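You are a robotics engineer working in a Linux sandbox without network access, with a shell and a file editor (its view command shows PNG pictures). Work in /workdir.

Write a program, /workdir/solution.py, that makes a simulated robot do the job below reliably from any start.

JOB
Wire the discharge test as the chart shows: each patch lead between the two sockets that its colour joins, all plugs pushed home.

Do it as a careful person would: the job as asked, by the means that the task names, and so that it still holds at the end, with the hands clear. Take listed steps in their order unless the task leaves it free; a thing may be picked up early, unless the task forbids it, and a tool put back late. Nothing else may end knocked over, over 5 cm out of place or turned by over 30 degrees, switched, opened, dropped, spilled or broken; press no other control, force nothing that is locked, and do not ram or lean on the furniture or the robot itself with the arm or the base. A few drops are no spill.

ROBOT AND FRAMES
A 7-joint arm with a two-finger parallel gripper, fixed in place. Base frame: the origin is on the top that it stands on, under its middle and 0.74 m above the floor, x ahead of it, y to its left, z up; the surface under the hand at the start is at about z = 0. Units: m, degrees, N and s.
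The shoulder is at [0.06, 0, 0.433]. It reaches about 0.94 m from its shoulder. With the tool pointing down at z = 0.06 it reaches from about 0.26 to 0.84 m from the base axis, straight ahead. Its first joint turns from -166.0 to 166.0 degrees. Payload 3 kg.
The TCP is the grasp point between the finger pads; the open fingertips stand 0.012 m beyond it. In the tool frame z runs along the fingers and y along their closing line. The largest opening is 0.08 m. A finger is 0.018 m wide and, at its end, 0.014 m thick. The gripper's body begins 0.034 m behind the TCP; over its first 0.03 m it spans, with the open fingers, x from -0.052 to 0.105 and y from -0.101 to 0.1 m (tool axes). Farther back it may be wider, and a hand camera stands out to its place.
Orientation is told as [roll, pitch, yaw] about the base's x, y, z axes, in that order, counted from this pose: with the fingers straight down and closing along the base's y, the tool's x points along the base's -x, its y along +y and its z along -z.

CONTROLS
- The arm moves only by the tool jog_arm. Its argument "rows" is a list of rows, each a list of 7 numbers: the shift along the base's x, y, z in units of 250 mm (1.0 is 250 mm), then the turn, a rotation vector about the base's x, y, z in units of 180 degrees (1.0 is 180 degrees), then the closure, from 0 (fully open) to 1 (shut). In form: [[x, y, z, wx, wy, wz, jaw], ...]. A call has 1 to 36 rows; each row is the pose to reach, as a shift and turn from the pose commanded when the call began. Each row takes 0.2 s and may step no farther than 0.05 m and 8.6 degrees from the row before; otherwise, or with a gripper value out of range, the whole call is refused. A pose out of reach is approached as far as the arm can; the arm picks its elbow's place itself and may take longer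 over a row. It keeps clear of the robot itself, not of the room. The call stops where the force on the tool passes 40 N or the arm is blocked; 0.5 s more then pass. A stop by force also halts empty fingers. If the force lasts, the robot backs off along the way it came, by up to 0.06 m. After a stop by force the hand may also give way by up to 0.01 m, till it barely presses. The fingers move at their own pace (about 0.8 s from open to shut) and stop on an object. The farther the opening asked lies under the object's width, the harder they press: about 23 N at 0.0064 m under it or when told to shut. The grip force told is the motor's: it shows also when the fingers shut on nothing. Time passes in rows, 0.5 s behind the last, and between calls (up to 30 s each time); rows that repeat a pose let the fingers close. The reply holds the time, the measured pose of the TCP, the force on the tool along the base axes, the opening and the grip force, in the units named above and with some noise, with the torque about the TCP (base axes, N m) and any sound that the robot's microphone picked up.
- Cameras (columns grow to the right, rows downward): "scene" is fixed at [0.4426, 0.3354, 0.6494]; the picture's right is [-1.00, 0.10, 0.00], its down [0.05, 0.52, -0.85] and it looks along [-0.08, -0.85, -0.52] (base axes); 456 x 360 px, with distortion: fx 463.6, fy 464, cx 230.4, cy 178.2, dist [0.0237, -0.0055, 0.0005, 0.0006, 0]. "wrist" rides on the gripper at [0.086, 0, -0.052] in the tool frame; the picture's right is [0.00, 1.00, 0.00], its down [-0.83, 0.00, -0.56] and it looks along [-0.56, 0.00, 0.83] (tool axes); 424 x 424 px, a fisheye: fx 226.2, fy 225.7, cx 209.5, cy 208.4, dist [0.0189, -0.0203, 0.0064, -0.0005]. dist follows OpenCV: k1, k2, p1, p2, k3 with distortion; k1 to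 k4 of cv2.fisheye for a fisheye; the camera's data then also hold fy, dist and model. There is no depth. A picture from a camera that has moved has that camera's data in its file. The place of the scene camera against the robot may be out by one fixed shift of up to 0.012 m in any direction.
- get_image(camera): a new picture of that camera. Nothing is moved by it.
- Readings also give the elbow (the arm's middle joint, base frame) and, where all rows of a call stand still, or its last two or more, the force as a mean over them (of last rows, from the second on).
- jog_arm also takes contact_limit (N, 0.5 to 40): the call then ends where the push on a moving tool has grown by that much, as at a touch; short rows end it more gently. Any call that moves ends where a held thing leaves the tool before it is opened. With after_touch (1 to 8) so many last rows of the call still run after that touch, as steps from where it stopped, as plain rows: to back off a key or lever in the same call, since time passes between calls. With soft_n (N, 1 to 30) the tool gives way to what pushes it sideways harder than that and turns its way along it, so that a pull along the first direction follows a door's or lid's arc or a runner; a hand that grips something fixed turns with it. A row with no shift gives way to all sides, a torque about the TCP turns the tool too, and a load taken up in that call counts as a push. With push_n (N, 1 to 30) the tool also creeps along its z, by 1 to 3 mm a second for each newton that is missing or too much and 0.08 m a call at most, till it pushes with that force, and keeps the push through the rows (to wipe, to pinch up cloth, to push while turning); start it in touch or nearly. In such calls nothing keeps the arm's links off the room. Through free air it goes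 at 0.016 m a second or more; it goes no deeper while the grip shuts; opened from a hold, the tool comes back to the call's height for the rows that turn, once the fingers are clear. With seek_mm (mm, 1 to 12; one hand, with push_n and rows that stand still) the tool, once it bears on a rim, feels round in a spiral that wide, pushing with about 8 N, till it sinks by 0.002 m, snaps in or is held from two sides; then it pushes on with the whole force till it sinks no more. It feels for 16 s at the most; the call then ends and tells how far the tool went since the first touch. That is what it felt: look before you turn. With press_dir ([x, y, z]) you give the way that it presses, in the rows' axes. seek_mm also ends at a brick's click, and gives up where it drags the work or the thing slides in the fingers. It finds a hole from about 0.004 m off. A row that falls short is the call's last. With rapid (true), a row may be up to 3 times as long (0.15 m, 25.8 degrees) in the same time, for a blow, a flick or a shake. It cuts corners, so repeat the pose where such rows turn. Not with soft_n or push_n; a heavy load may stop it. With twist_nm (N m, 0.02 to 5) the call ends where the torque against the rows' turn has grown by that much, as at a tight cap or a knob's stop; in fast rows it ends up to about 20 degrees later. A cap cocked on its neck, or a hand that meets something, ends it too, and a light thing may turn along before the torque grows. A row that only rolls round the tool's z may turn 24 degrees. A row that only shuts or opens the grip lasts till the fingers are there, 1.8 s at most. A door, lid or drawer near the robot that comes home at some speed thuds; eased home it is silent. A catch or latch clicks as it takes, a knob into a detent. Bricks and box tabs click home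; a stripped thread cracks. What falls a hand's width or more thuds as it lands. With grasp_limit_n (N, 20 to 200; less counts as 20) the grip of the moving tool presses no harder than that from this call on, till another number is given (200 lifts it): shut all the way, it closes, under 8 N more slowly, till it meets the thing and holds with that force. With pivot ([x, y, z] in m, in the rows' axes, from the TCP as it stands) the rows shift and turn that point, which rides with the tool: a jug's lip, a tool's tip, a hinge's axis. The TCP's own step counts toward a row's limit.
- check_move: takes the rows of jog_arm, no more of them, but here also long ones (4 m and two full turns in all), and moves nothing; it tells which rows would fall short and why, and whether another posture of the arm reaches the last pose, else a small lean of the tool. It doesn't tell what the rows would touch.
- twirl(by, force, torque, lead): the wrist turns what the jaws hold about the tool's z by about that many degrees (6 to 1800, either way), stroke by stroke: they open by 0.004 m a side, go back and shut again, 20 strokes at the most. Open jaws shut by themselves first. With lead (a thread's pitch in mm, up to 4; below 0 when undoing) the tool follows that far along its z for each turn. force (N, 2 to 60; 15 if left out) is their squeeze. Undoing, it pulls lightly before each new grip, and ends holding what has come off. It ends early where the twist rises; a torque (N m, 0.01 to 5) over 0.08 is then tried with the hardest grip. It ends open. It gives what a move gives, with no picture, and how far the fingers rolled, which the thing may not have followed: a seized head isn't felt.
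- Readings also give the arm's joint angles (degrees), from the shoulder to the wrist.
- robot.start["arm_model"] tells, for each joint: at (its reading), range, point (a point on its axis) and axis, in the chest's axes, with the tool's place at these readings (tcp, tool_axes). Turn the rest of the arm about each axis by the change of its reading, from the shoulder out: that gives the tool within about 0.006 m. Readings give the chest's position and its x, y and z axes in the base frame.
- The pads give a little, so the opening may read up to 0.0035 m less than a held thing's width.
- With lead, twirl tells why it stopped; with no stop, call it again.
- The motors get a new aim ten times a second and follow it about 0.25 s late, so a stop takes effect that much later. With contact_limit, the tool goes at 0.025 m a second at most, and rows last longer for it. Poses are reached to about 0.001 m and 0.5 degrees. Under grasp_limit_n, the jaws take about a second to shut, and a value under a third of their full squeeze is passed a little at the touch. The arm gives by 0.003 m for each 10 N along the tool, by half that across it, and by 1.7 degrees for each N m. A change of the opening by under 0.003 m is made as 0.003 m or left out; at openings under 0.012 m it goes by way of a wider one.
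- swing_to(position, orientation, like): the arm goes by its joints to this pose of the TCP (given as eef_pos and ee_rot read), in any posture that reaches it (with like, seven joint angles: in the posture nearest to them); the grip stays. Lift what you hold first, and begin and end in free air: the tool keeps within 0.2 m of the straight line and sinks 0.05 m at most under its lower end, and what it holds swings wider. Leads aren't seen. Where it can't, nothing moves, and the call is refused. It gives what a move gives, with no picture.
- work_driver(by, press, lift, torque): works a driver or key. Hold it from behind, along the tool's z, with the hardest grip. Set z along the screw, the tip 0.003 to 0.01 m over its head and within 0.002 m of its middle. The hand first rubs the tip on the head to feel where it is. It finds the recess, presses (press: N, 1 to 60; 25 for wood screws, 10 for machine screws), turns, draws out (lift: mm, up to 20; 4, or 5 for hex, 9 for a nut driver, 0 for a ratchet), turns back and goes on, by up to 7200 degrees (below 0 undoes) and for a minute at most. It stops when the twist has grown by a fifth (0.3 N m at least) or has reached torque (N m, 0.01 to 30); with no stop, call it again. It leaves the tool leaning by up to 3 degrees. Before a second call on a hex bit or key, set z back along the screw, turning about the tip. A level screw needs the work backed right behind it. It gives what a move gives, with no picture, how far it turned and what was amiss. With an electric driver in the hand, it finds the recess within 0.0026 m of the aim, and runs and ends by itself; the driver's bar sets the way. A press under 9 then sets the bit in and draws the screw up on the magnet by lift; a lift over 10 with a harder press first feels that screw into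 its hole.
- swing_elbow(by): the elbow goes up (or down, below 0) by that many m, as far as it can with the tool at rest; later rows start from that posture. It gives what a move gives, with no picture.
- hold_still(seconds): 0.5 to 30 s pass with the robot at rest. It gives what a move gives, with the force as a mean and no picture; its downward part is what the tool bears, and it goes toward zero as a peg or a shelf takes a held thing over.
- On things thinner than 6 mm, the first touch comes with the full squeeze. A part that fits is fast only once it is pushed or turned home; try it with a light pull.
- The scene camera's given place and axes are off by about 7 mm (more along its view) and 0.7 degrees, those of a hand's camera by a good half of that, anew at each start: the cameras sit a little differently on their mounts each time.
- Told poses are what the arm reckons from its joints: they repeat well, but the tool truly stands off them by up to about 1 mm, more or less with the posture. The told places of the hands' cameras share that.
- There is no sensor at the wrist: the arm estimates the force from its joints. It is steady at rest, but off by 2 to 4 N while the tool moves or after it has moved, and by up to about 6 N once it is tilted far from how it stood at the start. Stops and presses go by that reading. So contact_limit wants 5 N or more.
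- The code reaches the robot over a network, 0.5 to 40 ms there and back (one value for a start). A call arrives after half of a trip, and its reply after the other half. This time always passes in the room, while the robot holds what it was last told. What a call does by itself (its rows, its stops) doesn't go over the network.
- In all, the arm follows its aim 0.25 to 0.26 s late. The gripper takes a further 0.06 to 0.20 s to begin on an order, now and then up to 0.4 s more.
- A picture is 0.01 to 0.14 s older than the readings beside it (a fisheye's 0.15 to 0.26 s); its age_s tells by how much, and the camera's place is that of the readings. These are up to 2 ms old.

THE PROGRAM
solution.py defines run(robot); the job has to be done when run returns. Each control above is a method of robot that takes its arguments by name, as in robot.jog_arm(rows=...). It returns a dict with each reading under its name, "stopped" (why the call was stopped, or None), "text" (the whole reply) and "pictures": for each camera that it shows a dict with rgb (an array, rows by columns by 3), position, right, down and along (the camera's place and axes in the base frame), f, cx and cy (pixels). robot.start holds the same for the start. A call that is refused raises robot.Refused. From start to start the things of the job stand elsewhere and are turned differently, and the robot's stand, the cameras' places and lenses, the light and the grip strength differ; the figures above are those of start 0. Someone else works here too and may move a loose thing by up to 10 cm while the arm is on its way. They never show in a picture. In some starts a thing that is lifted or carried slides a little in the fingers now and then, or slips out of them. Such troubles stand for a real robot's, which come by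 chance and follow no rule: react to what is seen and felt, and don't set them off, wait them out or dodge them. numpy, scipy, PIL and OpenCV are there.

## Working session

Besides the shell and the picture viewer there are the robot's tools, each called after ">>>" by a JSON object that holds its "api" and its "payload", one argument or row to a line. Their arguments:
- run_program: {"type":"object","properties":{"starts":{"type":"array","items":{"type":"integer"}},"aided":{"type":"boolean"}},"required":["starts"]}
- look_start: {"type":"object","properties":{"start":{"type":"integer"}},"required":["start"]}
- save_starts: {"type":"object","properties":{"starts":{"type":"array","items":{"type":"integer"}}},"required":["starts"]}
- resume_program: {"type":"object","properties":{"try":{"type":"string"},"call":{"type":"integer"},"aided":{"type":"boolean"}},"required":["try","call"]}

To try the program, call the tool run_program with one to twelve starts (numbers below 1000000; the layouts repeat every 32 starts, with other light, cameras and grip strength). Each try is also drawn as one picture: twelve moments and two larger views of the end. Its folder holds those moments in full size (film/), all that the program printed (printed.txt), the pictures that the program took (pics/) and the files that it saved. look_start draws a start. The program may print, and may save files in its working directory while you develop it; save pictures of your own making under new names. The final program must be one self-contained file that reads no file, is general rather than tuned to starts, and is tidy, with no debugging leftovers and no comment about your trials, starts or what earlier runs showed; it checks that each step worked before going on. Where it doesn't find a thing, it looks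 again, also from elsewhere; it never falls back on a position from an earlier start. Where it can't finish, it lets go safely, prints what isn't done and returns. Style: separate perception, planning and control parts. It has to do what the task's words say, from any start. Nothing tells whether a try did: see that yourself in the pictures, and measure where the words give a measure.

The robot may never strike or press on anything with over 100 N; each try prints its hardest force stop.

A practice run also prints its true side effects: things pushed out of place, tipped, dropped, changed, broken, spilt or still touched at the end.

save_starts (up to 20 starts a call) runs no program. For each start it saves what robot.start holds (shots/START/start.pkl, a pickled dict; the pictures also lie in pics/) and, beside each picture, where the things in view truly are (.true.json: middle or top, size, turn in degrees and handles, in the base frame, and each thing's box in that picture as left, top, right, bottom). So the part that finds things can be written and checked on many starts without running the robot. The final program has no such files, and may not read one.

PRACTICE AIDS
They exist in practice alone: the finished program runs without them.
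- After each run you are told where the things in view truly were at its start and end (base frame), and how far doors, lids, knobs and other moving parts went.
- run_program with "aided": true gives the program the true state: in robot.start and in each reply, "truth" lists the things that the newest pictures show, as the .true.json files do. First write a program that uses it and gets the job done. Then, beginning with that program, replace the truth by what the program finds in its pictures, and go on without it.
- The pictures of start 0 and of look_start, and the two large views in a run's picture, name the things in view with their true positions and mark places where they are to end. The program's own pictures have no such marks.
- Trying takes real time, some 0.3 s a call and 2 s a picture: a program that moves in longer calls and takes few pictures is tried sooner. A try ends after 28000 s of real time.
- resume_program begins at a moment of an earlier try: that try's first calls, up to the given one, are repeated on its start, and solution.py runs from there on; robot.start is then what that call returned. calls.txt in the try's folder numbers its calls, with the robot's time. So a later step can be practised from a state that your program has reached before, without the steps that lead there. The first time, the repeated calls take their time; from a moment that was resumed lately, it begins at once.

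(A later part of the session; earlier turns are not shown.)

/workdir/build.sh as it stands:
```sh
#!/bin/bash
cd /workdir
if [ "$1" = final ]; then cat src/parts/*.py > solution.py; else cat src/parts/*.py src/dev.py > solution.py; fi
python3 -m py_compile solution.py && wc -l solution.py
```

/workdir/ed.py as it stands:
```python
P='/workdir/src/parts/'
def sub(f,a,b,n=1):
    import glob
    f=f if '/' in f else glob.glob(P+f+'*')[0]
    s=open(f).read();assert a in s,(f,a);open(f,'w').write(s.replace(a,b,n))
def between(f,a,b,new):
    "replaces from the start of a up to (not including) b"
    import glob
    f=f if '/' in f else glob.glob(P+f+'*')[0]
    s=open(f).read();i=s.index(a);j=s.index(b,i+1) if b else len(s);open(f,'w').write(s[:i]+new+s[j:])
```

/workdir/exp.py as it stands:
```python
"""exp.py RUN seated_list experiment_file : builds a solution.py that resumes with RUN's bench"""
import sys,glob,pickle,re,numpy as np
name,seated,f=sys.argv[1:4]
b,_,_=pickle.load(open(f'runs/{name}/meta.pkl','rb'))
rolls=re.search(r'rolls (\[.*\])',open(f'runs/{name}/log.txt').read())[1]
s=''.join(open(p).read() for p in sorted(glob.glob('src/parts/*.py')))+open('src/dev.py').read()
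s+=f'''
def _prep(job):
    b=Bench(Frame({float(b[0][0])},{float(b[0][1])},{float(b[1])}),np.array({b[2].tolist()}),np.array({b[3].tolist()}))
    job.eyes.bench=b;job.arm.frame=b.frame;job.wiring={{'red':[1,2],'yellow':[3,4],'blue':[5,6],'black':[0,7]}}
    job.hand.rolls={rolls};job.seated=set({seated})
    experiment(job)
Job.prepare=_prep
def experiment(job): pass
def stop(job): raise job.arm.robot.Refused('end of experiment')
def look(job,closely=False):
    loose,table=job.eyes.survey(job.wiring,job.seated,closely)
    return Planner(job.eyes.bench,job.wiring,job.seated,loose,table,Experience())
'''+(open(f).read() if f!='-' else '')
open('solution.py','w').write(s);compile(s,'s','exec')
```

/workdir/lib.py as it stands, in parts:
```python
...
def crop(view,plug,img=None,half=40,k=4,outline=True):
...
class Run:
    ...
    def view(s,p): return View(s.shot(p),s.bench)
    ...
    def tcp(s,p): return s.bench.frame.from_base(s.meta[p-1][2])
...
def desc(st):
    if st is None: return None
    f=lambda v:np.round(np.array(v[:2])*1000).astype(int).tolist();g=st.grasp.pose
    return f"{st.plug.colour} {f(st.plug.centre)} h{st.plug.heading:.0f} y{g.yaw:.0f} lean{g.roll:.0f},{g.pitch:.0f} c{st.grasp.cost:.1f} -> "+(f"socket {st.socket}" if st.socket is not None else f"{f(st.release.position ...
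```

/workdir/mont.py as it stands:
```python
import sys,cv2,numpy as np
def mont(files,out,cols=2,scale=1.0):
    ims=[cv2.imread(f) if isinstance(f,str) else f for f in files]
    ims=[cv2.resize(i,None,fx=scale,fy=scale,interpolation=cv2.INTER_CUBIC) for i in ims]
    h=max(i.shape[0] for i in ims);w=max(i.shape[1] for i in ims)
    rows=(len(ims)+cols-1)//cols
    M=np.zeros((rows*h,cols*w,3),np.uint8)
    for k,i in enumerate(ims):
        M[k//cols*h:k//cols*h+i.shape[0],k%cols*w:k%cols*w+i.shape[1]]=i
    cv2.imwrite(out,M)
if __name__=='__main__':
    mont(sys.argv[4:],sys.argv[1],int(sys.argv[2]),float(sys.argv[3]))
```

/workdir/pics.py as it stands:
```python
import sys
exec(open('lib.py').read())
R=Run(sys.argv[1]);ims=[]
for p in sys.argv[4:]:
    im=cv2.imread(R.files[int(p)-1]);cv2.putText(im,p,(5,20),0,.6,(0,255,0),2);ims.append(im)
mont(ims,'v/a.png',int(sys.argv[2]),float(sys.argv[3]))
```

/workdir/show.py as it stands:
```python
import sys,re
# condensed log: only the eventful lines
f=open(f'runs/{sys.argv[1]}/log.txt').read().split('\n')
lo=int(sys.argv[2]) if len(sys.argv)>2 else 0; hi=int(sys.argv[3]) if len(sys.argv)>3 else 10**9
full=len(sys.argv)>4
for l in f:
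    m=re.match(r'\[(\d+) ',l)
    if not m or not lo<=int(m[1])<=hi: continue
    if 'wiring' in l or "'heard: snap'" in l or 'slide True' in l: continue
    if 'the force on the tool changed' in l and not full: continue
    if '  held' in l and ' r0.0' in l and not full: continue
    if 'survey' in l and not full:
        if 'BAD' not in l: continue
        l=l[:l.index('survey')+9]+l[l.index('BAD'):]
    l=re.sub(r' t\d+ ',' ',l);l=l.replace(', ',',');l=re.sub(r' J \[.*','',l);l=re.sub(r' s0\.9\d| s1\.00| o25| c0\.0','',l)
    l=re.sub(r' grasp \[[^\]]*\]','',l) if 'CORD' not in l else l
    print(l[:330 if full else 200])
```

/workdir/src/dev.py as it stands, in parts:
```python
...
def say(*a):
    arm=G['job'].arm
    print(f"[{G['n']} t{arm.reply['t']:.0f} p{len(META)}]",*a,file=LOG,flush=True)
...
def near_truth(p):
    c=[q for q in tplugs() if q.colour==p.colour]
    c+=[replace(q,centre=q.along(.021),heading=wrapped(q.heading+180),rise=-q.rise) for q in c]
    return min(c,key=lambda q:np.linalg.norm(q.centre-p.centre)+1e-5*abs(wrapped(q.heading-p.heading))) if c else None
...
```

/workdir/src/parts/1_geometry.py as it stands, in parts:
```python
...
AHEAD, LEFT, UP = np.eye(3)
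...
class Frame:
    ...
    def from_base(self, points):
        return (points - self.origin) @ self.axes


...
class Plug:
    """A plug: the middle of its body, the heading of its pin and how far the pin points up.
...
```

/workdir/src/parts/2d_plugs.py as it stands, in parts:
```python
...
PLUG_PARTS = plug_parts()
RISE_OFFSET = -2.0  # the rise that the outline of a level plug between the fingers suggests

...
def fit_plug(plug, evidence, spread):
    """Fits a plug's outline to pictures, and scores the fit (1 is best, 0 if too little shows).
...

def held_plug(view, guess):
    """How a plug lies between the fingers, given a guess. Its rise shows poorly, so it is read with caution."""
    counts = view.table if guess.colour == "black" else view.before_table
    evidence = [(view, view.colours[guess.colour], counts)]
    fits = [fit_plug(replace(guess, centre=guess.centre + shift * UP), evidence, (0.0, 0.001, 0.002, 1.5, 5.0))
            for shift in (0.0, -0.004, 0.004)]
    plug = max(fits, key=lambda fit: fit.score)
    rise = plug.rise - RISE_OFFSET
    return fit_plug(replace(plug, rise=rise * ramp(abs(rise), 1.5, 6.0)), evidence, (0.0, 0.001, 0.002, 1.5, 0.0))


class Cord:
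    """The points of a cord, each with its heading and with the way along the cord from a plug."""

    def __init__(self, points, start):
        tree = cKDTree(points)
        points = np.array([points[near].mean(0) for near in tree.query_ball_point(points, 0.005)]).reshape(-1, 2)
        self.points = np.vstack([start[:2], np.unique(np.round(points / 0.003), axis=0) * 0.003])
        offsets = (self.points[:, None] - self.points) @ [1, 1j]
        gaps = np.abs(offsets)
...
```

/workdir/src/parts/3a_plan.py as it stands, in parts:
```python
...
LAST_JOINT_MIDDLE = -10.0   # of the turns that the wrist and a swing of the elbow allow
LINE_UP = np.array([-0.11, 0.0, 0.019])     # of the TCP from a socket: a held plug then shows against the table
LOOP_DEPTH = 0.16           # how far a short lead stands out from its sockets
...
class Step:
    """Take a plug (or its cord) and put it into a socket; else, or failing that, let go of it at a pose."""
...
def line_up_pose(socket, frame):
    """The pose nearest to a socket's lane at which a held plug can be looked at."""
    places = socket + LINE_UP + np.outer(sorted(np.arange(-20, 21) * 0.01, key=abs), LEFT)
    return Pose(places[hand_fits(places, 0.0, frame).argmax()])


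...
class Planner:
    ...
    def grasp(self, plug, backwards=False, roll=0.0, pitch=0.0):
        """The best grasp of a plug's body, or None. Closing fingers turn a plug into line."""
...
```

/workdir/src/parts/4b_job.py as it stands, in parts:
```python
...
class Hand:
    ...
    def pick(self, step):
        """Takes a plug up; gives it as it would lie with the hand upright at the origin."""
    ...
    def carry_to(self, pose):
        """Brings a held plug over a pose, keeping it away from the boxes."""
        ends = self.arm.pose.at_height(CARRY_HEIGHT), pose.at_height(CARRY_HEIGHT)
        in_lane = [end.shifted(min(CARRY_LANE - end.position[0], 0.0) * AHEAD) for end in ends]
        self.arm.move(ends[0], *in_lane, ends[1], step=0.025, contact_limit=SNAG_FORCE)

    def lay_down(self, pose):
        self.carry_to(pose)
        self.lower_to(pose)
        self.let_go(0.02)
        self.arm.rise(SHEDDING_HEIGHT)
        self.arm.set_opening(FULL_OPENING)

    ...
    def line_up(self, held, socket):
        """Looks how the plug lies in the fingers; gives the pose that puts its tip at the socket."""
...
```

```bash
cd /workdir; python3 - <<'E'
exec(open('/workdir/ed.py').read())
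sub('3a','LINE_UP = np.array([-0.11, 0.0, 0.019])     #','LINE_UP = np.array([-0.135, 0.0, 0.019])    #')
between('2d','def held_plug(view, guess):','class Cord:','''def held_plug(view, guess):
    """How a plug lies between the fingers, given a guess."""
    counts = view.table if guess.colour == "black" else view.before_table
    evidence = [(view, view.colours[guess.colour], counts)]
    fits = [fit_plug(replace(guess, centre=guess.centre + shift * UP), evidence, (0.001, 0.001, 0.002, 1.5, 8.0))
            for shift in (0.0, -0.004, 0.004)]
    plug = max(fits, key=lambda fit: fit.score)
    return replace(plug, rise=plug.rise - RISE_OFFSET)


''')
sub('2d','RISE_OFFSET = -2.0','RISE_OFFSET = -1.7')
E
cat > v/e1.py <<'E'
def experiment(job):
    h=job.hand;P=look(job)
    plugs=[p for p in P.loose if P.grasp(p) is not None]
    chosen=[max([p for p in plugs if p.colour==c],key=lambda p:p.centre[1]) for c in ('black','yellow','blue') if any(p.colour==c for p in plugs)]
    for plug in chosen:
        for pitch in ((-8,7,0,-4,4) if plug.colour=='black' else (-8,7)):
            P=look(job);plug=min(P.plugs(plug.colour),key=lambda p:np.linalg.norm(p.centre-plug.centre))
            g=P.grasp(plug,pitch=pitch)
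            if g is None: continue
            so=int(np.argmin(np.abs(job.eyes.bench.sockets[:,1]-plug.centre[1])))
            st=Step(plug,g,0,so,g.pose);say('STEP',desc(st))
            try:
                held=h.pick(st);h.carry_to(line_up_pose(job.eyes.bench.sockets[so],job.arm.frame));h.line_up(held,so)
            except Setback as e: say('fail',e)
            h.lay_down(g.pose)
    stop(job)
E
python3 exp.py 023_start0 '[]' v/e1.py; grep -n "rolls" runs/023_start0/log.txt
```

```text
2:[35 t38 p12] rolls [0, 0, 0, 0, 0, 0, 0, -5]
```

>>> {"api": "resume_program", "payload": {
  "try": "023_start0",
  "call": 34,
  "aided": true
}}

```text
start 0: the program ran to its end; ended at 426 s after 205 calls; force stops 0; side effects: none; picture: runs/024_start0/film.png
truly, at the start (base frame, m): red patch lead middle [0.294, -0.288, 0.003]; red banana plug middle [0.21, -0.348, 0.007], turned 107.0 degrees; red banana plug middle [0.191, -0.287, 0.007], turned 107.0 degrees; yellow patch lead middle [0.519, -0.354, 0.004]; yellow banana plug middle [0.462, -0.449, 0.007], turned 138.0 degrees; yellow banana plug middle [0.434, -0.391, 0.007], turned 136.0 degrees; blue patch lead middle [0.415, -0.335, 0.006]; blue banana plug middle [0.345, -0.402, 0.007], turned 112.0 degrees; blue banana plug middle [0.306, -0.346, 0.007], turned 109.0 degrees; black patch lead middle [0.396, -0.343, 0.002]; black banana plug middle [0.106, -0.27, 0.007], turned 134.0 degrees; black banana plug middle [0.462, -0.635, 0.007], turned 134.0 degrees; wiring chart middle [0.041, -0.587, 0.133], turned 131.0 degrees
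truly, at the end (base frame, m): red patch lead middle [0.294, -0.288, 0.003]; red banana plug middle [0.21, -0.348, 0.007], turned 107.0 degrees; red banana plug middle [0.191, -0.287, 0.007], turned 107.0 degrees; yellow patch lead middle [0.527, -0.359, 0.003]; yellow banana plug middle [0.47, -0.443, 0.007], turned 130.0 degrees; yellow banana plug middle [0.429, -0.394, 0.007], turned 124.0 degrees; blue patch lead middle [0.416, -0.337, 0.006]; blue banana plug middle [0.346, -0.404, 0.007], turned 112.0 degrees; blue banana plug middle [0.307, -0.346, 0.007], turned 111.0 degrees; black patch lead middle [0.396, -0.343, 0.002]; black banana plug middle [0.106, -0.27, 0.007], turned 134.0 degrees; black banana plug middle [0.465, -0.636, 0.007], turned 134.0 degrees; wiring chart middle [0.041, -0.587, 0.133], turned 131.0 degrees
Not done: the red, yellow, blue, black lead(s). steps 9 setbacks 0 t 426 cpu 36
```

```bash
cd /workdir; grep -h "held\|fail" runs/024_start0/log.txt | cut -c1-150; cat > v/t1.py <<'E'
exec(open('lib.py').read())
import re
ims=[];R=Run('024_start0')
for l in open(R.d+'/log.txt'):
    m=re.search(r'STEP (\w+)\[',l)
    if m: col={'red':'red','yel':'yellow','blu':'blue','bla':'black'}[m[1]]
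    m=re.search(r' p(\d+)\]   held .*guess \[(.*?)\]',l)
    if m:
        p=int(m[1]);v=R.view(p);t=R.tcp(p);q=held_plug(v,Plug(col,t+np.array(m[2].split(),float)/1000))
        cnt=v.table if col=='black' else v.before_table
        ims+=[crop(v,q,half=55,k=2),crop(v,q,img=np.where(cnt,v.colours[col]*.7+.3,0),half=55,k=2)]
mont(ims[:12],'v/a.png',4,1)
E
python3 v/t1.py
```

```text
[21 t74 p8]   held [ 3.   1.1 -9.7] r-6.8 h-0.6 s0.98 guess [ 3.4  0.  -9. ] true [  3.6  -0.4 -10.5] -8 0
[43 t118 p13]   held [ 0.6  1.2 -8.9] r7.9 h-0.8 s0.99 guess [-0.6  0.  -8.8] true [ 1.5 -0.  -7.5] 7 0
[65 t163 p18]   held [ 1.8  1.3 -9.4] r1.5 h-0.8 s0.97 guess [ 2.3  0.  -9.2] true [ 2.2 -0.1 -8.6] 0 0
[87 t208 p23]   held [  3.1   1.2 -11.2] r-1.9 h-0.5 s0.91 guess [ 3.1  0.  -9.6] true [  1.9  -0.4 -10.1] -4 0
[109 t254 p28]   held [ 1.9  1.  -9.4] r6.4 h-0.5 s0.95 guess [ 1.2  0.  -8.9] true [ 1.2 -0.8 -8.5] 4 0
[131 t297 p33]   held [  1.9   1.4 -10.3] r-8.7 h0.3 s0.94 guess [ 3.4  0.  -9.2] true [  1.7  -0.5 -10.9] -9 0
[153 t336 p38]   held [ 0.5  1.6 -8.4] r4.4 h-0.2 s0.97 guess [ 0.3  0.  -8.9] true [ 1.4 -1.  -7.7] 6 0
[175 t374 p43]   held [  2.6   1.2 -10.5] r-6.9 h-0.5 s0.83 guess [ 3.2  0.  -9.1] true [  2.6  -0.9 -10.8] -8 0
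[197 t411 p48]   held [ 1.4  1.3 -9.1] r4.6 h-0.5 s0.94 guess [ 0.6  0.  -9.6] true [ 2.4 -1.1 -8.1] 6 0
```

View /workdir/v/a.png

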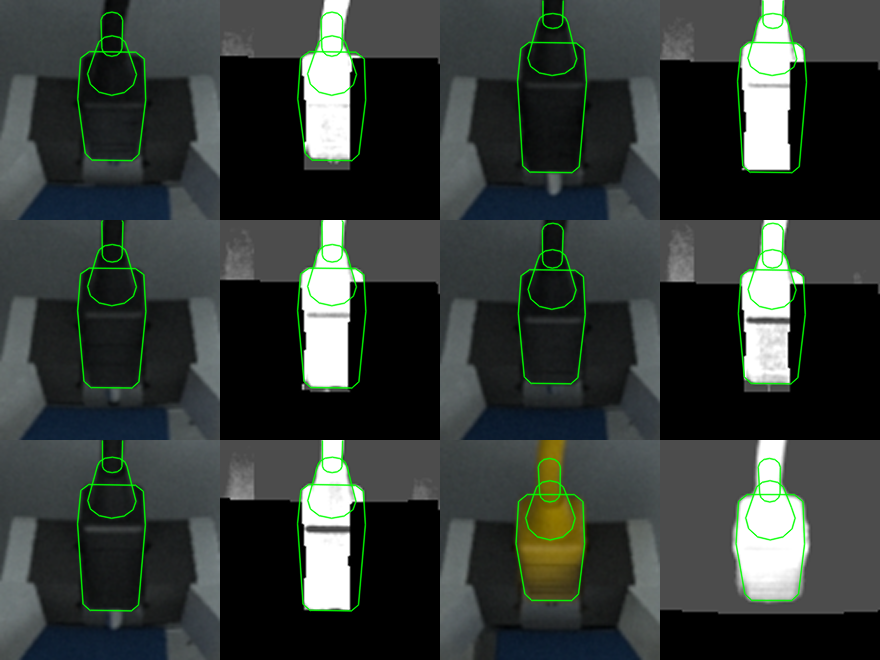

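```bash
cd /workdir; cat > v/t3.py <<'E'
exec(open('lib.py').read())
import re
A=[]
for f in sorted(glob.glob('runs/02[013]_*/log.txt')):
    R=Run(f[5:-8]);L=open(f).read()
    if 'All leads' not in L: continue
    T=[R.bench.frame.from_base(np.array(x['centre'])) for x in R.meta[-1][5] if 'banana' in x['name']];rows=[];first=0
    for l in L.split('\n'):
        m=re.search(r'STEP (\w+)\[.*socket (\d)',l)
        if m: so=int(m[2]);first=1
        m=re.search(r'held \[(.*?)\] r(\S+) h(\S+) s(\S+) guess \[(.*?)\] true \[(.*?)\] (\S+) (\S+)',l)
        if m and first and abs(float(m[8]))<3:
            first=0;e=np.array(m[1].split(),float);t=np.array(m[6].split(),float);S=R.bench.sockets[so]*1000
            c=min(T,key=lambda c:abs(c[1]*1000-S[1]))*1000
            if abs(c[1]-S[1])>5: continue
            rows.append((t[1]-e[1]+S[1]-c[1],t[1]+S[1]-c[1],S[2]-c[2]))
    rows=np.array(rows);A+=rows.tolist();print(f[5:-8],rows.mean(0).round(1),L.count('slide True'),L.count('slide False'))
print(np.sqrt((np.array(A)**2).mean(0)))
E
python3 v/t3.py
```

```text
020_start10 [0.1 0.2 0.4] 8 0
020_start15 [-0.3 -0.4  0.3] 5 3
020_start4 [-0.1  0.8  0.4] 7 1
020_start6 [-0.3  0.8  0.5] 8 0
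020_start8 [0.  1.7 0.6] 7 1
021_start10 [0.  0.2 0.5] 8 0
021_start11 [-0.2 -0.1  0.2] 8 0
021_start12 [-0.2 -0.4  0.4] 8 0
021_start13 [0.1 1.  0.6] 8 0
021_start14 [ 0.9  1.8 -0.3] 7 1
021_start3 [0.1 1.5 0.2] 7 1
021_start9 [-0.1 -0.7  1. ] 8 0
023_start0 [0.4 1.6 0.1] 8 0
023_start1 [-0.2 -0.1  0.7] 7 1
023_start15 [-0.2 -0.4  0.3] 7 1
023_start2 [-0.7 -1.6  0.6] 8 2
023_start5 [-0.3 -1.5  0.3] 8 0
023_start7 [ 0.  -0.6  0.7] 8 0
[0.55030439 1.09791732 0.49896194]
```

```bash
cd /workdir; python3 - <<'E'
exec(open('/workdir/ed.py').read())
sub('3a','LINE_UP = np.array([-0.135, 0.0, 0.019])','LINE_UP = np.array([-0.135, 0.0, 0.015])')
sub('/workdir/src/dev.py','rise=-q.rise) for q in c]','rise=q.rise) for q in c]')
E
./build.sh
```

```text
1826 solution.py
```

>>> {"api": "run_program", "payload": {
  "starts": [34,35,36,38,40,41,42,43],
  "aided": true
}}

```text
start 34: the program ran to its end; ended at 959 s after 616 calls; force stops 0; side effects: none; picture: runs/025_start34/film.png
truly, at the start (base frame, m): red patch lead middle [0.248, 0.531, 0.005]; red banana plug middle [0.307, 0.443, 0.007], turned -163.0 degrees; red banana plug middle [0.243, 0.43, 0.007], turned -164.0 degrees; yellow patch lead middle [0.346, 0.624, 0.006]; yellow banana plug middle [0.444, 0.591, 0.007], turned -127.0 degrees; yellow banana plug middle [0.405, 0.54, 0.007], turned -126.0 degrees; blue patch lead middle [0.288, 0.464, 0.003]; blue banana plug middle [0.385, 0.432, 0.007], turned -125.0 degrees; blue banana plug middle [0.349, 0.38, 0.007], turned -126.0 degrees; black patch lead middle [0.251, 0.542, 0.003]; black banana plug middle [0.11, 0.28, 0.007], turned -149.0 degrees; black banana plug middle [0.548, 0.541, 0.007], turned -150.0 degrees
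truly, at the end (base frame, m): red patch lead middle [0.471, 0.559, 0.03]; red banana plug middle [0.516, 0.547, 0.013], turned 167.0 degrees; red banana plug middle [0.524, 0.456, 0.036], turned -135.0 degrees; yellow patch lead middle [0.389, 0.457, 0.02]; yellow banana plug middle [0.481, 0.413, 0.036], turned -135.0 degrees; yellow banana plug middle [0.435, 0.367, 0.036], turned -135.0 degrees; blue patch lead middle [0.301, 0.368, 0.02]; blue banana plug middle [0.393, 0.325, 0.036], turned -135.0 degrees; blue banana plug middle [0.347, 0.279, 0.036], turned -135.0 degrees; black patch lead middle [0.367, 0.485, 0.026]; black banana plug middle [0.304, 0.237, 0.036], turned -135.0 degrees; black banana plug middle [0.612, 0.544, 0.036], turned -135.0 degrees; wiring chart middle [0.597, 0.183, 0.133], turned -138.0 degrees
Not done: the red lead(s). steps 21 setbacks 6 t 960 cpu 96

start 35: the program ran to its end; ended at 763 s after 498 calls; force stops 0; side effects: none; picture: runs/025_start35/film.png
truly, at the start (base frame, m): red patch lead middle [0.296, -0.181, 0.004]; red banana plug middle [0.27, -0.281, 0.007], turned 147.0 degrees; red banana plug middle [0.216, -0.246, 0.007], turned 147.0 degrees; yellow patch lead middle [0.428, -0.372, 0.003]; yellow banana plug middle [0.441, -0.474, 0.007], turned 169.0 degrees; yellow banana plug middle [0.378, -0.462, 0.007], turned 169.0 degrees; blue patch lead middle [0.301, -0.265, 0.003]; blue banana plug middle [0.268, -0.362, 0.007], turned 144.0 degrees; blue banana plug middle [0.217, -0.324, 0.007], turned 144.0 degrees; black patch lead middle [0.405, -0.254, 0.002]; black banana plug middle [0.113, -0.189, 0.007], turned 136.0 degrees; black banana plug middle [0.481, -0.542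, 0.007], turned 136.0 degrees; wiring chart middle [0.009, -0.542, 0.133], turned 134.0 degrees
truly, at the end (base frame, m): red patch lead middle [0.403, -0.477, 0.02]; red banana plug middle [0.36, -0.57, 0.036], turned 135.0 degrees; red banana plug middle [0.314, -0.524, 0.036], turned 135.0 degrees; yellow patch lead middle [0.319, -0.393, 0.02]; yellow banana plug middle [0.272, -0.481, 0.036], turned 135.0 degrees; yellow banana plug middle [0.226, -0.435, 0.036], turned 135.0 degrees; blue patch lead middle [0.227, -0.301, 0.02]; blue banana plug middle [0.183, -0.393, 0.036], turned 135.0 degrees; blue banana plug middle [0.138, -0.347, 0.036], turned 135.0 degrees; black patch lead middle [0.391, -0.351, 0.01]; black banana plug middle [0.095, -0.304, 0.036], turned 135.0 degrees; black banana plug middle [0.403, -0.612, 0.036], turned 135.0 degrees; wiring chart middle [0.009, -0.542, 0.133], turned 134.0 degrees
All leads are wired as the chart shows. steps 17 setbacks 0 t 763 cpu 69

start 36: the program ran to its end; ended at 1175 s after 788 calls; force stops 0; side effects: none; picture: runs/025_start36/film.png
truly, at the start (base frame, m): red patch lead middle [0.127, 0.469, 0.003]; red banana plug middle [0.227, 0.446, 0.007], turned -122.0 degrees; red banana plug middle [0.195, 0.391, 0.007], turned -121.0 degrees; yellow patch lead middle [0.433, 0.645, 0.003]; yellow banana plug middle [0.511, 0.578, 0.007], turned -149.0 degrees; yellow banana plug middle [0.456, 0.544, 0.007], turned -149.0 degrees; blue patch lead middle [0.234, 0.458, 0.003]; blue banana plug middle [0.335, 0.44, 0.007], turned -118.0 degrees; blue banana plug middle [0.305, 0.383, 0.007], turned -118.0 degrees; black patch lead middle [0.255, 0.588, 0.002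]; black banana plug middle [0.135, 0.324, 0.007], turned -142.0 degrees; black banana plug middle [0.557, 0.613, 0.007], turned -142.0 degrees
truly, at the end (base frame, m): red patch lead middle [0.409, 0.548, 0.02]; red banana plug middle [0.499, 0.502, 0.036], turned -135.0 degrees; red banana plug middle [0.453, 0.456, 0.036], turned -135.0 degrees; yellow patch lead middle [0.33, 0.4, 0.034]; yellow banana plug middle [0.303, 0.394, 0.008], turned -154.0 degrees; yellow banana plug middle [0.41, 0.413, 0.036], turned -135.0 degrees; blue patch lead middle [0.23, 0.369, 0.02]; blue banana plug middle [0.322, 0.325, 0.036], turned -135.0 degrees; blue banana plug middle [0.276, 0.279, 0.036], turned -135.0 degrees; black patch lead middle [0.283, 0.532, 0.01]; black banana plug middle [0.234, 0.237, 0.036], turned -135.0 degrees; black banana plug middle [0.541, 0.544, 0.036], turned -135.0 degrees; wiring chart middle [0.519, 0.193, 0.133], turned -139.0 degrees
Not done: the yellow lead(s). steps 28 setbacks 6 t 1175 cpu 144

start 38: the program ran to its end; ended at 767 s after 494 calls; force stops 0; side effects: none; picture: runs/025_start38/film.png
truly, at the start (base frame, m): red patch lead middle [0.251, 0.365, 0.003]; red banana plug middle [0.338, 0.309, 0.007], turned -141.0 degrees; red banana plug middle [0.288, 0.269, 0.007], turned -141.0 degrees; yellow patch lead middle [0.405, 0.589, 0.003]; yellow banana plug middle [0.497, 0.544, 0.007], turned -134.0 degrees; yellow banana plug middle [0.453, 0.498, 0.007], turned -134.0 degrees; blue patch lead middle [0.321, 0.458, 0.003]; blue banana plug middle [0.424, 0.453, 0.007], turned -111.0 degrees; blue banana plug middle [0.401, 0.393, 0.007], turned -111.0 degrees; black patch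 lead middle [0.296, 0.539, 0.002]; black banana plug middle [0.256, 0.243, 0.007], turned -129.0 degrees; black banana plug middle [0.578, 0.639, 0.007], turned -129.0 degrees
truly, at the end (base frame, m): red patch lead middle [0.477, 0.545, 0.02]; red banana plug middle [0.569, 0.502, 0.036], turned -135.0 degrees; red banana plug middle [0.524, 0.456, 0.036], turned -135.0 degrees; yellow patch lead middle [0.389, 0.457, 0.019]; yellow banana plug middle [0.481, 0.413, 0.036], turned -135.0 degrees; yellow banana plug middle [0.435, 0.367, 0.036], turned -135.0 degrees; blue patch lead middle [0.301, 0.369, 0.02]; blue banana plug middle [0.393, 0.325, 0.036], turned -135.0 degrees; blue banana plug middle [0.347, 0.279, 0.036], turned -135.0 degrees; black patch lead middle [0.322, 0.509, 0.01]; black banana plug middle [0.304, 0.237, 0.036], turned -135.0 degrees; black banana plug middle [0.612, 0.544, 0.036], turned -135.0 degrees; wiring chart middle [0.67, 0.273, 0.133], turned -133.0 degrees
All leads are wired as the chart shows. steps 17 setbacks 0 t 767 cpu 65

start 40: the program ran to its end; ended at 975 s after 651 calls; force stops 0; side effects: none; picture: runs/025_start40/film.png
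truly, at the start (base frame, m): red patch lead middle [0.249, 0.394, 0.003]; red banana plug middle [0.339, 0.344, 0.007], turned -138.0 degrees; red banana plug middle [0.292, 0.301, 0.007], turned -138.0 degrees; yellow patch lead middle [0.388, 0.594, 0.003]; yellow banana plug middle [0.483, 0.554, 0.007], turned -130.0 degrees; yellow banana plug middle [0.441, 0.506, 0.007], turned -130.0 degrees; blue patch lead middle [0.287, 0.505, 0.003]; blue banana plug middle [0.384, 0.47, 0.007], turned -128.0 degrees; blue banana plug middle [0.345, 0.419, 0.007], turned -128.0 degrees; black patch lead middle [0.252, 0.558, 0.002]; black banana plug middle [0.232, 0.26, 0.007], turned -125.0 degrees; black banana plug middle [0.526, 0.677, 0.007], turned -125.0 degrees; wiring chart middle [0.712, 0.304, 0.133], turned -130.0 degrees
truly, at the end (base frame, m): red patch lead middle [0.477, 0.545, 0.02]; red banana plug middle [0.569, 0.502, 0.036], turned -135.0 degrees; red banana plug middle [0.524, 0.456, 0.036], turned -135.0 degrees; yellow patch lead middle [0.392, 0.46, 0.02]; yellow banana plug middle [0.481, 0.413, 0.036], turned -135.0 degrees; yellow banana plug middle [0.435, 0.367, 0.036], turned -135.0 degrees; blue patch lead middle [0.304, 0.372, 0.02]; blue banana plug middle [0.393, 0.325, 0.036], turned -135.0 degrees; blue banana plug middle [0.347, 0.279, 0.036], turned -135.0 degrees; black patch lead middle [0.317, 0.502, 0.01]; black banana plug middle [0.304, 0.237, 0.036], turned -135.0 degrees; black banana plug middle [0.612, 0.544, 0.036], turned -135.0 degrees; wiring chart middle [0.712, 0.304, 0.133], turned -130.0 degrees
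All leads are wired as the chart shows. steps 19 setbacks 0 t 975 cpu 114

start 41: the program ran to its end; ended at 701 s after 455 calls; force stops 0; side effects: none; picture: runs/025_start41/film.png
truly, at the start (base frame, m): red patch lead middle [0.251, 0.369, 0.003]; red banana plug middle [0.329, 0.302, 0.007], turned -149.0 degrees; red banana plug middle [0.274, 0.269, 0.007], turned -149.0 degrees; yellow patch lead middle [0.513, 0.564, 0.003]; yellow banana plug middle [0.578, 0.484, 0.007], turned -159.0 degrees; yellow banana plug middle [0.518, 0.461, 0.007], turned -159.0 degrees; blue patch lead middle [0.368, 0.468, 0.003]; blue banana plug middle [0.438, 0.392, 0.007], turned -155.0 degrees; blue banana plug middle [0.379, 0.366, 0.007], turned -155.0 degrees; black patch lead middle [0.291, 0.534, 0.002]; black banana plug middle [0.237, 0.24, 0.007], turned -132.0 degrees; black banana plug middle [0.576, 0.621, 0.007], turned -132.0 degrees; wiring chart middle [0.706, 0.209, 0.133], turned -136.0 degrees
truly, at the end (base frame, m): red patch lead middle [0.515, 0.512, 0.019]; red banana plug middle [0.605, 0.466, 0.036], turned -135.0 degrees; red banana plug middle [0.559, 0.421, 0.036], turned -135.0 degrees; yellow patch lead middle [0.425, 0.421, 0.019]; yellow banana plug middle [0.516, 0.378, 0.036], turned -135.0 degrees; yellow banana plug middle [0.47, 0.332, 0.036], turned -135.0 degrees; blue patch lead middle [0.336, 0.333, 0.02]; blue banana plug middle [0.428, 0.29, 0.036], turned -135.0 degrees; blue banana plug middle [0.382, 0.244, 0.036], turned -135.0 degrees; black patch lead middle [0.358, 0.475, 0.01]; black banana plug middle [0.34, 0.201, 0.036], turned -135.0 degrees; black banana plug middle [0.647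, 0.509, 0.036], turned -135.0 degrees; wiring chart middle [0.706, 0.209, 0.133], turned -136.0 degrees
All leads are wired as the chart shows. steps 16 setbacks 0 t 701 cpu 62

start 42: the program ran to its end; ended at 804 s after 518 calls; force stops 1, the hardest at 40 N; side effects: none; picture: runs/025_start42/film.png
truly, at the start (base frame, m): red patch lead middle [0.282, 0.347, 0.003]; red banana plug middle [0.373, 0.3, 0.007], turned -135.0 degrees; red banana plug middle [0.328, 0.255, 0.007], turned -135.0 degrees; yellow patch lead middle [0.436, 0.487, 0.003]; yellow banana plug middle [0.524, 0.433, 0.007], turned -140.0 degrees; yellow banana plug middle [0.475, 0.391, 0.007], turned -140.0 degrees; blue patch lead middle [0.351, 0.437, 0.003]; blue banana plug middle [0.436, 0.379, 0.007], turned -142.0 degrees; blue banana plug middle [0.385, 0.339, 0.007], turned -142.0 degrees; black patch lead middle [0.254, 0.414, 0.002]; black banana plug middle [0.193, 0.121, 0.007], turned -133.0 degrees; black banana plug middle [0.541, 0.494, 0.007], turned -133.0 degrees; wiring chart middle [0.61, 0.148, 0.133], turned -131.0 degrees
truly, at the end (base frame, m): red patch lead middle [0.477, 0.474, 0.02]; red banana plug middle [0.57, 0.431, 0.036], turned -135.0 degrees; red banana plug middle [0.524, 0.385, 0.036], turned -135.0 degrees; yellow patch lead middle [0.389, 0.386, 0.019]; yellow banana plug middle [0.481, 0.343, 0.036], turned -135.0 degrees; yellow banana plug middle [0.435, 0.297, 0.036], turned -135.0 degrees; blue patch lead middle [0.304, 0.301, 0.02]; blue banana plug middle [0.393, 0.254, 0.036], turned -135.0 degrees; blue banana plug middle [0.347, 0.208, 0.036], turned -135.0 degrees; black patch lead middle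 [0.352, 0.461, 0.01]; black banana plug middle [0.304, 0.166, 0.036], turned -135.0 degrees; black banana plug middle [0.612, 0.473, 0.036], turned -135.0 degrees; wiring chart middle [0.61, 0.148, 0.133], turned -131.0 degrees
All leads are wired as the chart shows. steps 17 setbacks 0 t 804 cpu 68

start 43: the program ran to its end; ended at 983 s after 613 calls; force stops 0; side effects: none; picture: runs/025_start43/film.png
truly, at the start (base frame, m): red patch lead middle [0.29, 0.296, 0.003]; red banana plug middle [0.391, 0.274, 0.007], turned -121.0 degrees; red banana plug middle [0.358, 0.219, 0.007], turned -121.0 degrees; yellow patch lead middle [0.459, 0.511, 0.005]; yellow banana plug middle [0.562, 0.493, 0.007], turned -117.0 degrees; yellow banana plug middle [0.53, 0.44, 0.007], turned -115.0 degrees; blue patch lead middle [0.385, 0.427, 0.004]; blue banana plug middle [0.488, 0.409, 0.007], turned -116.0 degrees; blue banana plug middle [0.456, 0.354, 0.007], turned -116.0 degrees; black patch lead middle [0.401, 0.465, 0.002]; black banana plug middle [0.319, 0.178, 0.007], turned -139.0 degrees; black banana plug middle [0.696, 0.521, 0.007], turned -138.0 degrees
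truly, at the end (base frame, m): red patch lead middle [0.512, 0.438, 0.02]; red banana plug middle [0.605, 0.396, 0.036], turned -135.0 degrees; red banana plug middle [0.559, 0.35, 0.036], turned -135.0 degrees; yellow patch lead middle [0.424, 0.35, 0.019]; yellow banana plug middle [0.517, 0.307, 0.036], turned -135.0 degrees; yellow banana plug middle [0.47, 0.261, 0.036], turned -135.0 degrees; blue patch lead middle [0.337, 0.263, 0.02]; blue banana plug middle [0.428, 0.219, 0.036], turned -135.0 degrees; blue banana plug middle [0.382, 0.173, 0.036], turned -135.0 degrees; black patch lead middle [0.396, 0.425, 0.01]; black banana plug middle [0.34, 0.131, 0.036], turned -135.0 degrees; black banana plug middle [0.647, 0.438, 0.036], turned -135.0 degrees; wiring chart middle [0.722, 0.192, 0.133], turned -138.0 degrees
All leads are wired as the chart shows. steps 22 setbacks 1 t 983 cpu 81
```

```bash
cd /workdir; python3 show.py 025_start34 | grep -v "press True" | cut -c1-170; echo; python3 show.py 025_start42 | grep -v "STEP\|press True\|held"|cut -c1-200; echo;  python3 show.py 025_start43 | grep -v "STEP\|press\|held\|survey"|cut -c1-200; grep -c "slide False" runs/025_*/log.txt
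```

```text
[34 p12] rolls [0,0,0,0,0,0,0,0]
[40 p15] STEP red[-159,-66,8]h-27 y-27 -> [-242,0] y0 cost 2.8
[59 p19] STEP red[-194,-118,7]h-35 y-35 c0.2 -> [-267,-125] y0 cost 2.9
[78 p23] survey 3 BAD red[-215,-33,7]h23s0.94 true red[-214,-23,7]h-33
[78 p23] STEP bla[-57,173,5]h-14 y-14 -> socket 0 cost 1.0
[87 p25]   held [ 3.1 -0.2 -9.9] r3.3 h-0.3 guess [ 2.4  0.  -9.2] true [ 0.9  0.6 -8.7] 0 0
[101 p25]   press False [-25.1 218.1  47. ] [-1. -2.  2.] 0.0121 35 [(-43,1),(-25,6),(-25,8),(-25,11),(-25,15),(-25,18),(-25,0)]
[128 p28] survey 3 BAD red[-217,-33,8]h17s0.94 true red[-217,-28,7]h-7
[128 p28] STEP blu[-88,-86,8]h11 y11 -> socket 6 cost 2.2
[137 p30]   held [  3.6  -0.5 -10.4] r5.1 h-0.7 guess [ 3.   0.  -9.8] true [ 1.7  0.2 -9.3] 4 0
[158 p33] survey 3 BAD red[-217,-32,7]h16s0.94 true red[-217,-28,7]h-7
[158 p33] STEP blu[-93,-29,7]h46 y46 -> socket 5 cost 1.0
[167 p35]   held [ 2.5 -0.7 -8.3] r-0.8 h-0.1 guess [ 3.1  0.  -9.2] true [ 1.8  0.6 -8.8] 0 0
[188 p38] survey 3 BAD red[-217,-32,7]h16s0.95 true red[-217,-28,7]h-7 bla[-324,-73,-1]h-87r-3s0.74 true bla[-186,-320,7]h-17
[188 p38] STEP bla[-324,-73,-1]h-87r-3 s0.74 y93 c0.2 -> [-215,-94] y180 cost 3.5
[193 p39] PRINT Setback: the jaws stand at 2.9 mm
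[201 p42] survey 3 BAD red[-217,-32,7]h15s0.94 true red[-217,-27,7]h-9 bla[-324,-72,-2]h-85r-3s0.76 true bla[-186,-320,7]h-17
[201 p42] STEP bla[-324,-72,-2]h-85r-3 s0.76 y85 o28 c1.0 -> [-215,-94] y180 cost 3.5
[203 p43] PRINT Setback: the plug isn't where it was seen
[222 p52] survey 9 BAD red[-217,-32,7]h16s0.99 true red[-217,-27,7]h-9
[222 p52] STEP yel[-167,130,8]h11 y11 -> [-107,125] y0 cost 3.4
[241 p56] survey 3 BAD red[-217,-32,7]h15s0.95 true red[-217,-27,7]h-10
[241 p56] STEP yel[-154,69,7]h-12 y-12 -> socket 4 cost 2.4
[250 p58]   held [ 2.7 -0.  -9.9] r3.5 h-1.4 guess [ 2.5  0.  -9.6] true [ 1.8  0.4 -9.4] 3 0
[263 p58]   press False [-23.  -32.   45.4] [-1.  3. -4.] 0.0121 34 [(-43,-1),(-25,8),(-25,11),(-24,15),(-24,17),(-23,19),(-23,0)]
[290 p61] survey 3 BAD red[-217,-32,7]h15s0.95 true red[-217,-28,7]h-8 bla[-320,-77,4]h-91r-4s0.72 true bla[-186,-320,7]h-17
[290 p61] STEP yel[-104,113,8]h54 y54 -> socket 3 cost 1.0
[299 p63]   held [ 2.5 -0.6 -8.7] r-0.2 h0.4 guess [ 2.5  0.  -9.8] true [  2.6   0.5 -10. ] 0 0
[320 p66] survey 3 BAD red[-217,-32,7]h15s0.95 true red[-218,-28,7]h-6
[320 p66] STEP red[-258,-134,9]h-22r-5 y-22 -> [-217,-94] y0 cost 6.6
[339 p70] survey 3 BAD red[-218,-32,7]h11s0.96 true red[-205,-39,6]h103 bla[-320,-46,0]h89s0.60 true bla[-187,-320,7]h-19
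[339 p70] STEP bla[-320,-46,0]h89 s0.60 y89 c0.2 -> socket 7 cost 1.2
[341 p71] PRINT Setback: the plug isn't where it was seen
[348 p74] survey 3 BAD red[-218,-31,8]h11s0.95 true red[-205,-39,6]h103 bla[-321,-46,2]h101r2s0.62 true bla[-187,-320,7]h-19
[348 p74] STEP bla[-321,-46,2]h101r2 s0.62 y101 c0.9 -> socket 7 cost 1.9
[350 p75] PRINT Setback: the plug isn't where it was seen
[369 p84] survey 9 BAD red[-218,-32,8]h11s0.99 true red[-205,-39,6]h103
[369 p84] STEP red[-218,-32,8]h11 y11 -> [-192,62] y0 cost 5.6
[388 p88] survey 3 BAD red[-185,56,13]h20r-11s0.99 true red[-181,69,8]h-66r-16 bla[-187,-318,3]h-50s0.85 true bla[-189,-314,7]h-51
[388 p88] STEP bla[-187,-318,3]h-50 s0.85 y-60 o28 c0.1 -> socket 7 cost 1.1
[401 p90]   held [  3.9  -0.4 -10.1] r3.6 h0.1 guess [ 3.2  0.  -9.5] true [ 1.7  0.2 -9.4] 0 1
[412 p90]   press False [ -26.8 -217.1   47. ] [-1.  4.  2.] 0.0121 35 [(-44,-1),(-45,-1),(-45,-1),(-27,13),(-27,15),(-27,21),(-27,0)]
[438 p93] survey 3 BAD red[-183,52,12]h28r-14s0.99 true red[-174,48,3]h93r-18
[438 p93] STEP red[-207,-92,8]h-45 y-35 o28 c0.3 -> [-217,0] y0 cost 4.9
[457 p97] survey 3 BAD red[-188,53,14]h14r-18s0.99 true red[-190,56,11]h2r-21
[457 p97] STEP red[-188,53,14]h14r-18 y14 -> [-162,156] y0 cost 3.3
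[476 p101] STEP red[-184,17,9]h-50 y-40 o28 c0.1 -> socket 2 cost 2.4
[485 p103]   held [ 0.1 -0.6 -7. ] r-2.2 h-1.3 guess [ 2.8  0.  -9.8] true [-1.4  0.1 -7.3] 0 0
[497 p103]   press False [-20.6  92.8  42.2] [ 0.  3. -2.] 0.0166 34 [(-41,0),(-41,0),(-22,8),(-22,8),(-21,10),(-21,12),(-21,-1)]
[524 p106] survey 3 BAD red[-92,142,20]h15r-28s0.94 true red[-94,147,15]h-13r-33
[524 p106] STEP red[-92,142,20]h15r-28 y15 -> socket 1 cost 1.0
[533 p108]   held [ 4.1  1.4 -4.5] r-24.2 h7.4 s0.88 guess [ 3.3  0.  -6.1] true [  2.8   4.6 -11.7] -33 -27
[533 p108] PRINT Setback: the plug lies badly in the fingers
[546 p111] survey 3 BAD red[-82,155,15]h3r-23s0.92 true red[-82,159,12]h-20r-25
[546 p111] STEP red[-82,155,15]h3r-23 y3 c0.3 -> socket 1 cost 1.3
[555 p113]   held [-1.8 -0.6 -9.4] r-10.4 h0.3 s0.64 guess [-4.5  0.  -6.8] true [-5.1  4.9 -9.7] -24 -22
[562 p113]   slide False [ 5.3 -0.7 -0.2] [-16.  -1.   0.] roll0 pitch0
[565 p114]   held [-4.4 -1.3 -8.3] r-15.8 h0.3 s0.71 guess [-4.5  0.  -6.8] true [-5.1  4.  -9.8] -24 -22
[570 p114]   feel False [ 5.1 -0.8  6.3] [-6.  4. -1.] roll0 pitch0
[574 p115]   held [-4.3 -1.8 -8.8] r-17.1 h-1.0 s0.71 guess [-4.5  0.  -6.8] true [-4.8  4.3 -9.3] -24 -23
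[579 p115]   feel False [ 5.3 -1.6  5.3] [-8.  3.  0.] roll0 pitch0
[581 p115] PRINT Setback: the plug didn't go in
[597 p119] gaps {0: -0.1,2: -0.8,3: 0.5,4: 0.0,5: 0.1,6: -0.4,7: -0.6}
[615 p128] survey 9 BAD red[-85,150,18]h11r-26s1.00 true red[-81,161,13]h-58r-28
[615 p128] STEP red[-85,150,18]h11r-26 y11 c1.4 -> socket 1 cost 2.4
[615 p128] PRINT Stopped: dev cap
[616 p128] PRINT Not done: the red lead(s).
[616 p128] truth red[-81,161,13]h-58r-28 red[-17,94,36]h-0 yel[-17,33,36]h-0 yel[-17,-32,36]h-0 blu[-17,-92,36]h-0 blu[-17,-157,36]h-0 bla[-18,-217,36]h-0 bla[-16,218,36]

[34 p12] rolls [0,0,0,0,0,0,0,0]
[138 p33]   press False [-22.9 216.4  46.8] [-2.  1.  4.] 0.0122 36 [(-43,-2),(-24,8),(-24,10),(-23,14),(-23,17),(-23,19),(-23,4)]
[394 p75]   press False [-21.1 156.3  45.2] [-1.  2. -3.] 0.0122 35 [(-43,0),(-23,7),(-23,9),(-22,12),(-22,13),(-21,16),(-21,1)]
[429 p79]    ! ['stopped in row 5: the force on the tool passed its limit at 40 N (the '] [-214,-249,12] [-0.  0.  3.] 0.0161
[429 p79]   table [-213.7 -249.5   12.5] [-0.  0.  3.]
[451 p83]   table [-219.1 -218.2   12.4] [ 0. -0.  2.]
[459 p83]    ! ['r as the arm can: row 6 (row 6: joint 5,6 at its end (1 is at the shoulder); short by 0.02 m and 1.0 degrees)'] [-202,-124,187] [0. 1. 2.] 0.08
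[459 p83]    SWING [ 50.  29.  19. 120. 163. -33. -31.]
[488 p88]   press False [ -22.  -218.4   46.2] [-1.  0.  1.] 0.0122 35 [(-43,0),(-24,7),(-23,12),(-23,16),(-22,20),(-22,26),(-22,1)]
[516 p92] gaps {0: -0.5,1: -0.4,2: 0.4,3: -0.2,4: 0.2,5: -0.2,6: -0.1,7: 0.1}
[517 p92] PRINT All leads are wired as the chart shows.
[517 p92] truth red[-18,156,36]h0 red[-18,91,36]h0 yel[-19,31,36]h0 yel[-18,-34,36]h0 blu[-18,-94,36]h0 blu[-18,-159,36]h0 bla[-18,-219,36]h0 bla[-18,216,36]h0

[34 p12] rolls [0,0,0,0,0,0,0,0]
[160 p33]    SWING [124.  22. -79. 133.  31.  47.  69.]
[496 p99] PRINT Setback: the plug lies badly in the fingers
[611 p113] gaps {0: -0.3,1: -0.4,2: -0.0,3: 0.1,4: -0.2,5: 0.1,6: -0.2,7: -0.5}
[612 p113] PRINT All leads are wired as the chart shows.
[612 p113] truth red[-17,157,36]h0 red[-17,92,36]h0 yel[-16,32,36]h0 yel[-17,-34,36]h0 blu[-17,-93,36]h0 blu[-17,-158,36]h0 bla[-17,-218,36]h0 bla[-17,217,36]h0
runs/025_start34/log.txt:1
runs/025_start35/log.txt:0
runs/025_start36/log.txt:1
runs/025_start38/log.txt:0
runs/025_start40/log.txt:0
runs/025_start41/log.txt:0
runs/025_start42/log.txt:0
runs/025_start43/log.txt:0
```

```bash
cd /workdir; python3 show.py 025_start36 | grep -v "press True\|  held" | cut -c1-170
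```

```text
[38 p12] rolls [0,0,0,0,0,0,0,-18]
[44 p15] STEP red[-152,-137,8]h14 y14 -> [-242,-125] y0 cost 2.8
[63 p19] STEP red[-184,-76,7]h-10r2 y-10 c0.2 -> [-242,0] y0 cost 1.3
[82 p23] STEP bla[-147,-225,5]h-7 y-7 -> socket 7 cost 1.0
[102 p25]   press False [ -25.3 -215.6   46.5] [ 1. -0. -0.] 0.0122 28 [(-44,0),(-43,0),(-43,0),(-26,11),(-25,18),(-25,23),(-25,-1)]
[128 p28] STEP yel[-76,160,7]h-14 y-14 -> [-162,125] y0 cost 4.9
[147 p32] STEP yel[-85,210,7]h-8 y-8 -> [-192,188] y0 cost 4.2
[166 p36] STEP yel[-159,123,7]h-2 y-2 -> [-242,62] y0 cost 2.9
[185 p40] STEP yel[-189,185,7]h18 y18 -> [-242,125] y0 cost 1.4
[204 p44] STEP bla[-53,279,6]h-5 y-5 LEAN7,0 -> [-80,250] y0 cost 3.5
[223 p48] STEP bla[-78,252,6]h-13 y-13 -> socket 0 cost 1.0
[245 p50]   press False [-23.4 216.2  46.4] [-1. -3. -0.] 0.0122 28 [(-43,1),(-25,8),(-24,11),(-24,13),(-24,15),(-23,18),(-23,1)]
[272 p53] STEP red[-203,-113,7]h-7r3 y-7 c0.2 -> [-162,-62] y0 cost 6.6
[291 p57] STEP red[-236,2,7]h28 y18 o28 c0.1 -> [-132,94] y0 cost 5.2
[310 p61] STEP red[-156,-50,8]h-39 y-39 -> [-132,31] y0 cost 3.9
[329 p65] STEP red[-130,94,8]h5r3 y5 -> socket 1 cost 2.3
[359 p70] survey 3 BAD yel[-233,134,6]h-3s0.68 true yel[-235,133,7]h-2
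[359 p70] STEP red[-118,40,8]h-56r3 y-46 o28 c0.1 -> socket 2 cost 1.1
[381 p72]   press False [-20.9  91.2  43.9] [4. 1. 1.] 0.0122 28 [(-43,0),(-27,10),(-26,13),(-26,16),(-25,17),(-22,13),(-21,-4)]
[400 p72]   press False [-42.   92.3  44.1] [1. 1. 0.] 0.0084 0 [(-42,3),(-41,7),(-41,8),(-41,11),(-41,15),(-41,19),(-42,-1)]
[411 p76] gaps {0: 0.1,1: -0.0,2: 0.3,7: -0.3}
[417 p79] survey 3 BAD yel[-234,134,6]h-3s0.67 true yel[-235,133,7]h-2
[417 p79] STEP blu[-69,-66,7]h16 y16 -> socket 6 cost 2.5
[447 p84] survey 3 BAD yel[-233,134,7]h-3s0.67 true yel[-235,133,7]h-2
[447 p84] STEP blu[-87,-12,8]h48 y38 o28 c0.1 -> socket 5 cost 1.1
[477 p89] survey 3 BAD yel[-234,134,6]h-3s0.65 true yel[-235,133,7]h-2
[477 p89] STEP yel[-206,122,7]h21 s0.73 grasp [-273,138] y0 o16 c0.6 -> [-273,-12] y0 CORD cost 6.2
[482 p90]   table [-274.7  138.7   12.6] [-0. -2.  2.]
[496 p93] STEP yel[-230,-1,7]h-16 s0.86 y-16 c0.2 -> [-132,-31] y0 cost 3.5
[515 p97] STEP yel[-248,75,7]h86r-2 s0.85 y86 c0.2 -> socket 3 cost 2.6
[545 p102] STEP yel[-139,-22,11]h-124r-8 y56 c0.2 -> [-130,-31] y180 cost 3.5
[566 p106] STEP yel[-127,-28,13]h-65r-13 y-75 o28 c0.3 -> socket 4 cost 1.3
[584 p108]   slide False [ 1.1 -0.2  0. ] [-9. -0.  1.] roll-0 pitch0
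[592 p109]    ! ['stopped in row 2: it sank and bears again,or is held from two sides; '] [-35,-33,47] [-3. -2.  1.] 0.0125
[592 p109]   feel False [3.9 1.6 4.3] [-3. -2.  1.] roll-0 pitch-9
[600 p110]    ! ['stopped in row 2: it sank and bears again,or is held from two sides; '] [-34,-34,48] [-2.  0. -0.] 0.0125
[600 p110]   feel True [ 4.6 -0.5  5.6] [-2.  0. -0.] roll-0 pitch-10
[607 p110]   press False [-33.8 -34.1  48.1] [-2.  1. -0.] 0.0125 28 [(-34,4),(-34,7),(-34,11),(-34,15),(-34,19),(-34,21),(-34,0)]
[626 p110]   press False [-32.6 -31.8  44.9] [-2.  0.  0.] 0.0125 16 [(-40,1),(-38,1),(-37,1),(-34,1),(-33,3),(-32,8),(-33,2)]
[637 p114] gaps {0: -0.1,1: 0.5,2: 0.3,3: -0.0,5: 0.2,6: -0.6,7: 0.4}
[643 p117] STEP None
[643 p117] PRINT Setback: no step could be planned
[651 p121] gaps {0: 0.8,1: 0.0,2: 0.7,3: -0.2,5: 0.1,6: -0.8,7: 1.1}
[657 p124] STEP None
[657 p124] PRINT Setback: no step could be planned
[665 p128] gaps {0: -0.2,1: 0.2,2: 0.1,3: -0.3,5: 0.4,6: -0.4,7: 1.1}
[683 p137] STEP None
[683 p137] PRINT Setback: no step could be planned
[691 p141] gaps {0: -0.1,1: -0.7,2: 0.1,3: -0.2,5: 0.2,6: -0.3,7: 0.5}
[709 p150] STEP None
[709 p150] PRINT Setback: no step could be planned
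[717 p154] gaps {0: -0.0,1: -1.0,2: -0.2,3: -0.5,5: -0.3,6: -0.1,7: -0.1}
[735 p163] STEP None
[735 p163] PRINT Setback: no step could be planned
[743 p167] gaps {0: -0.2,1: 0.1,2: 0.3,3: 0.1,5: 0.7,6: -0.1,7: 0.3}
[761 p176] STEP None
[761 p176] PRINT Setback: no step could be planned
[769 p180] gaps {0: -0.6,1: 0.2,2: 0.2,3: -0.0,5: 0.4,6: -1.2,7: 1.0}
[787 p189] STEP None
[787 p189] PRINT Stopped: dev cap
[788 p189] PRINT Not done: the yellow lead(s).
[788 p189] truth red[-18,156,36]h-0 red[-18,91,36]h-0 yel[-80,-55,8]h-19 yel[-18,31,36]h-0 blu[-18,-94,36]h-0 blu[-18,-159,36]h-0 bla[-18,-218,36]h-0 bla[-18,216,36]h-0
```

```bash
cd /workdir; python3 pics.py 025_start36 3 1 88 92 96 100 104 116
```

```text
(no output)
```

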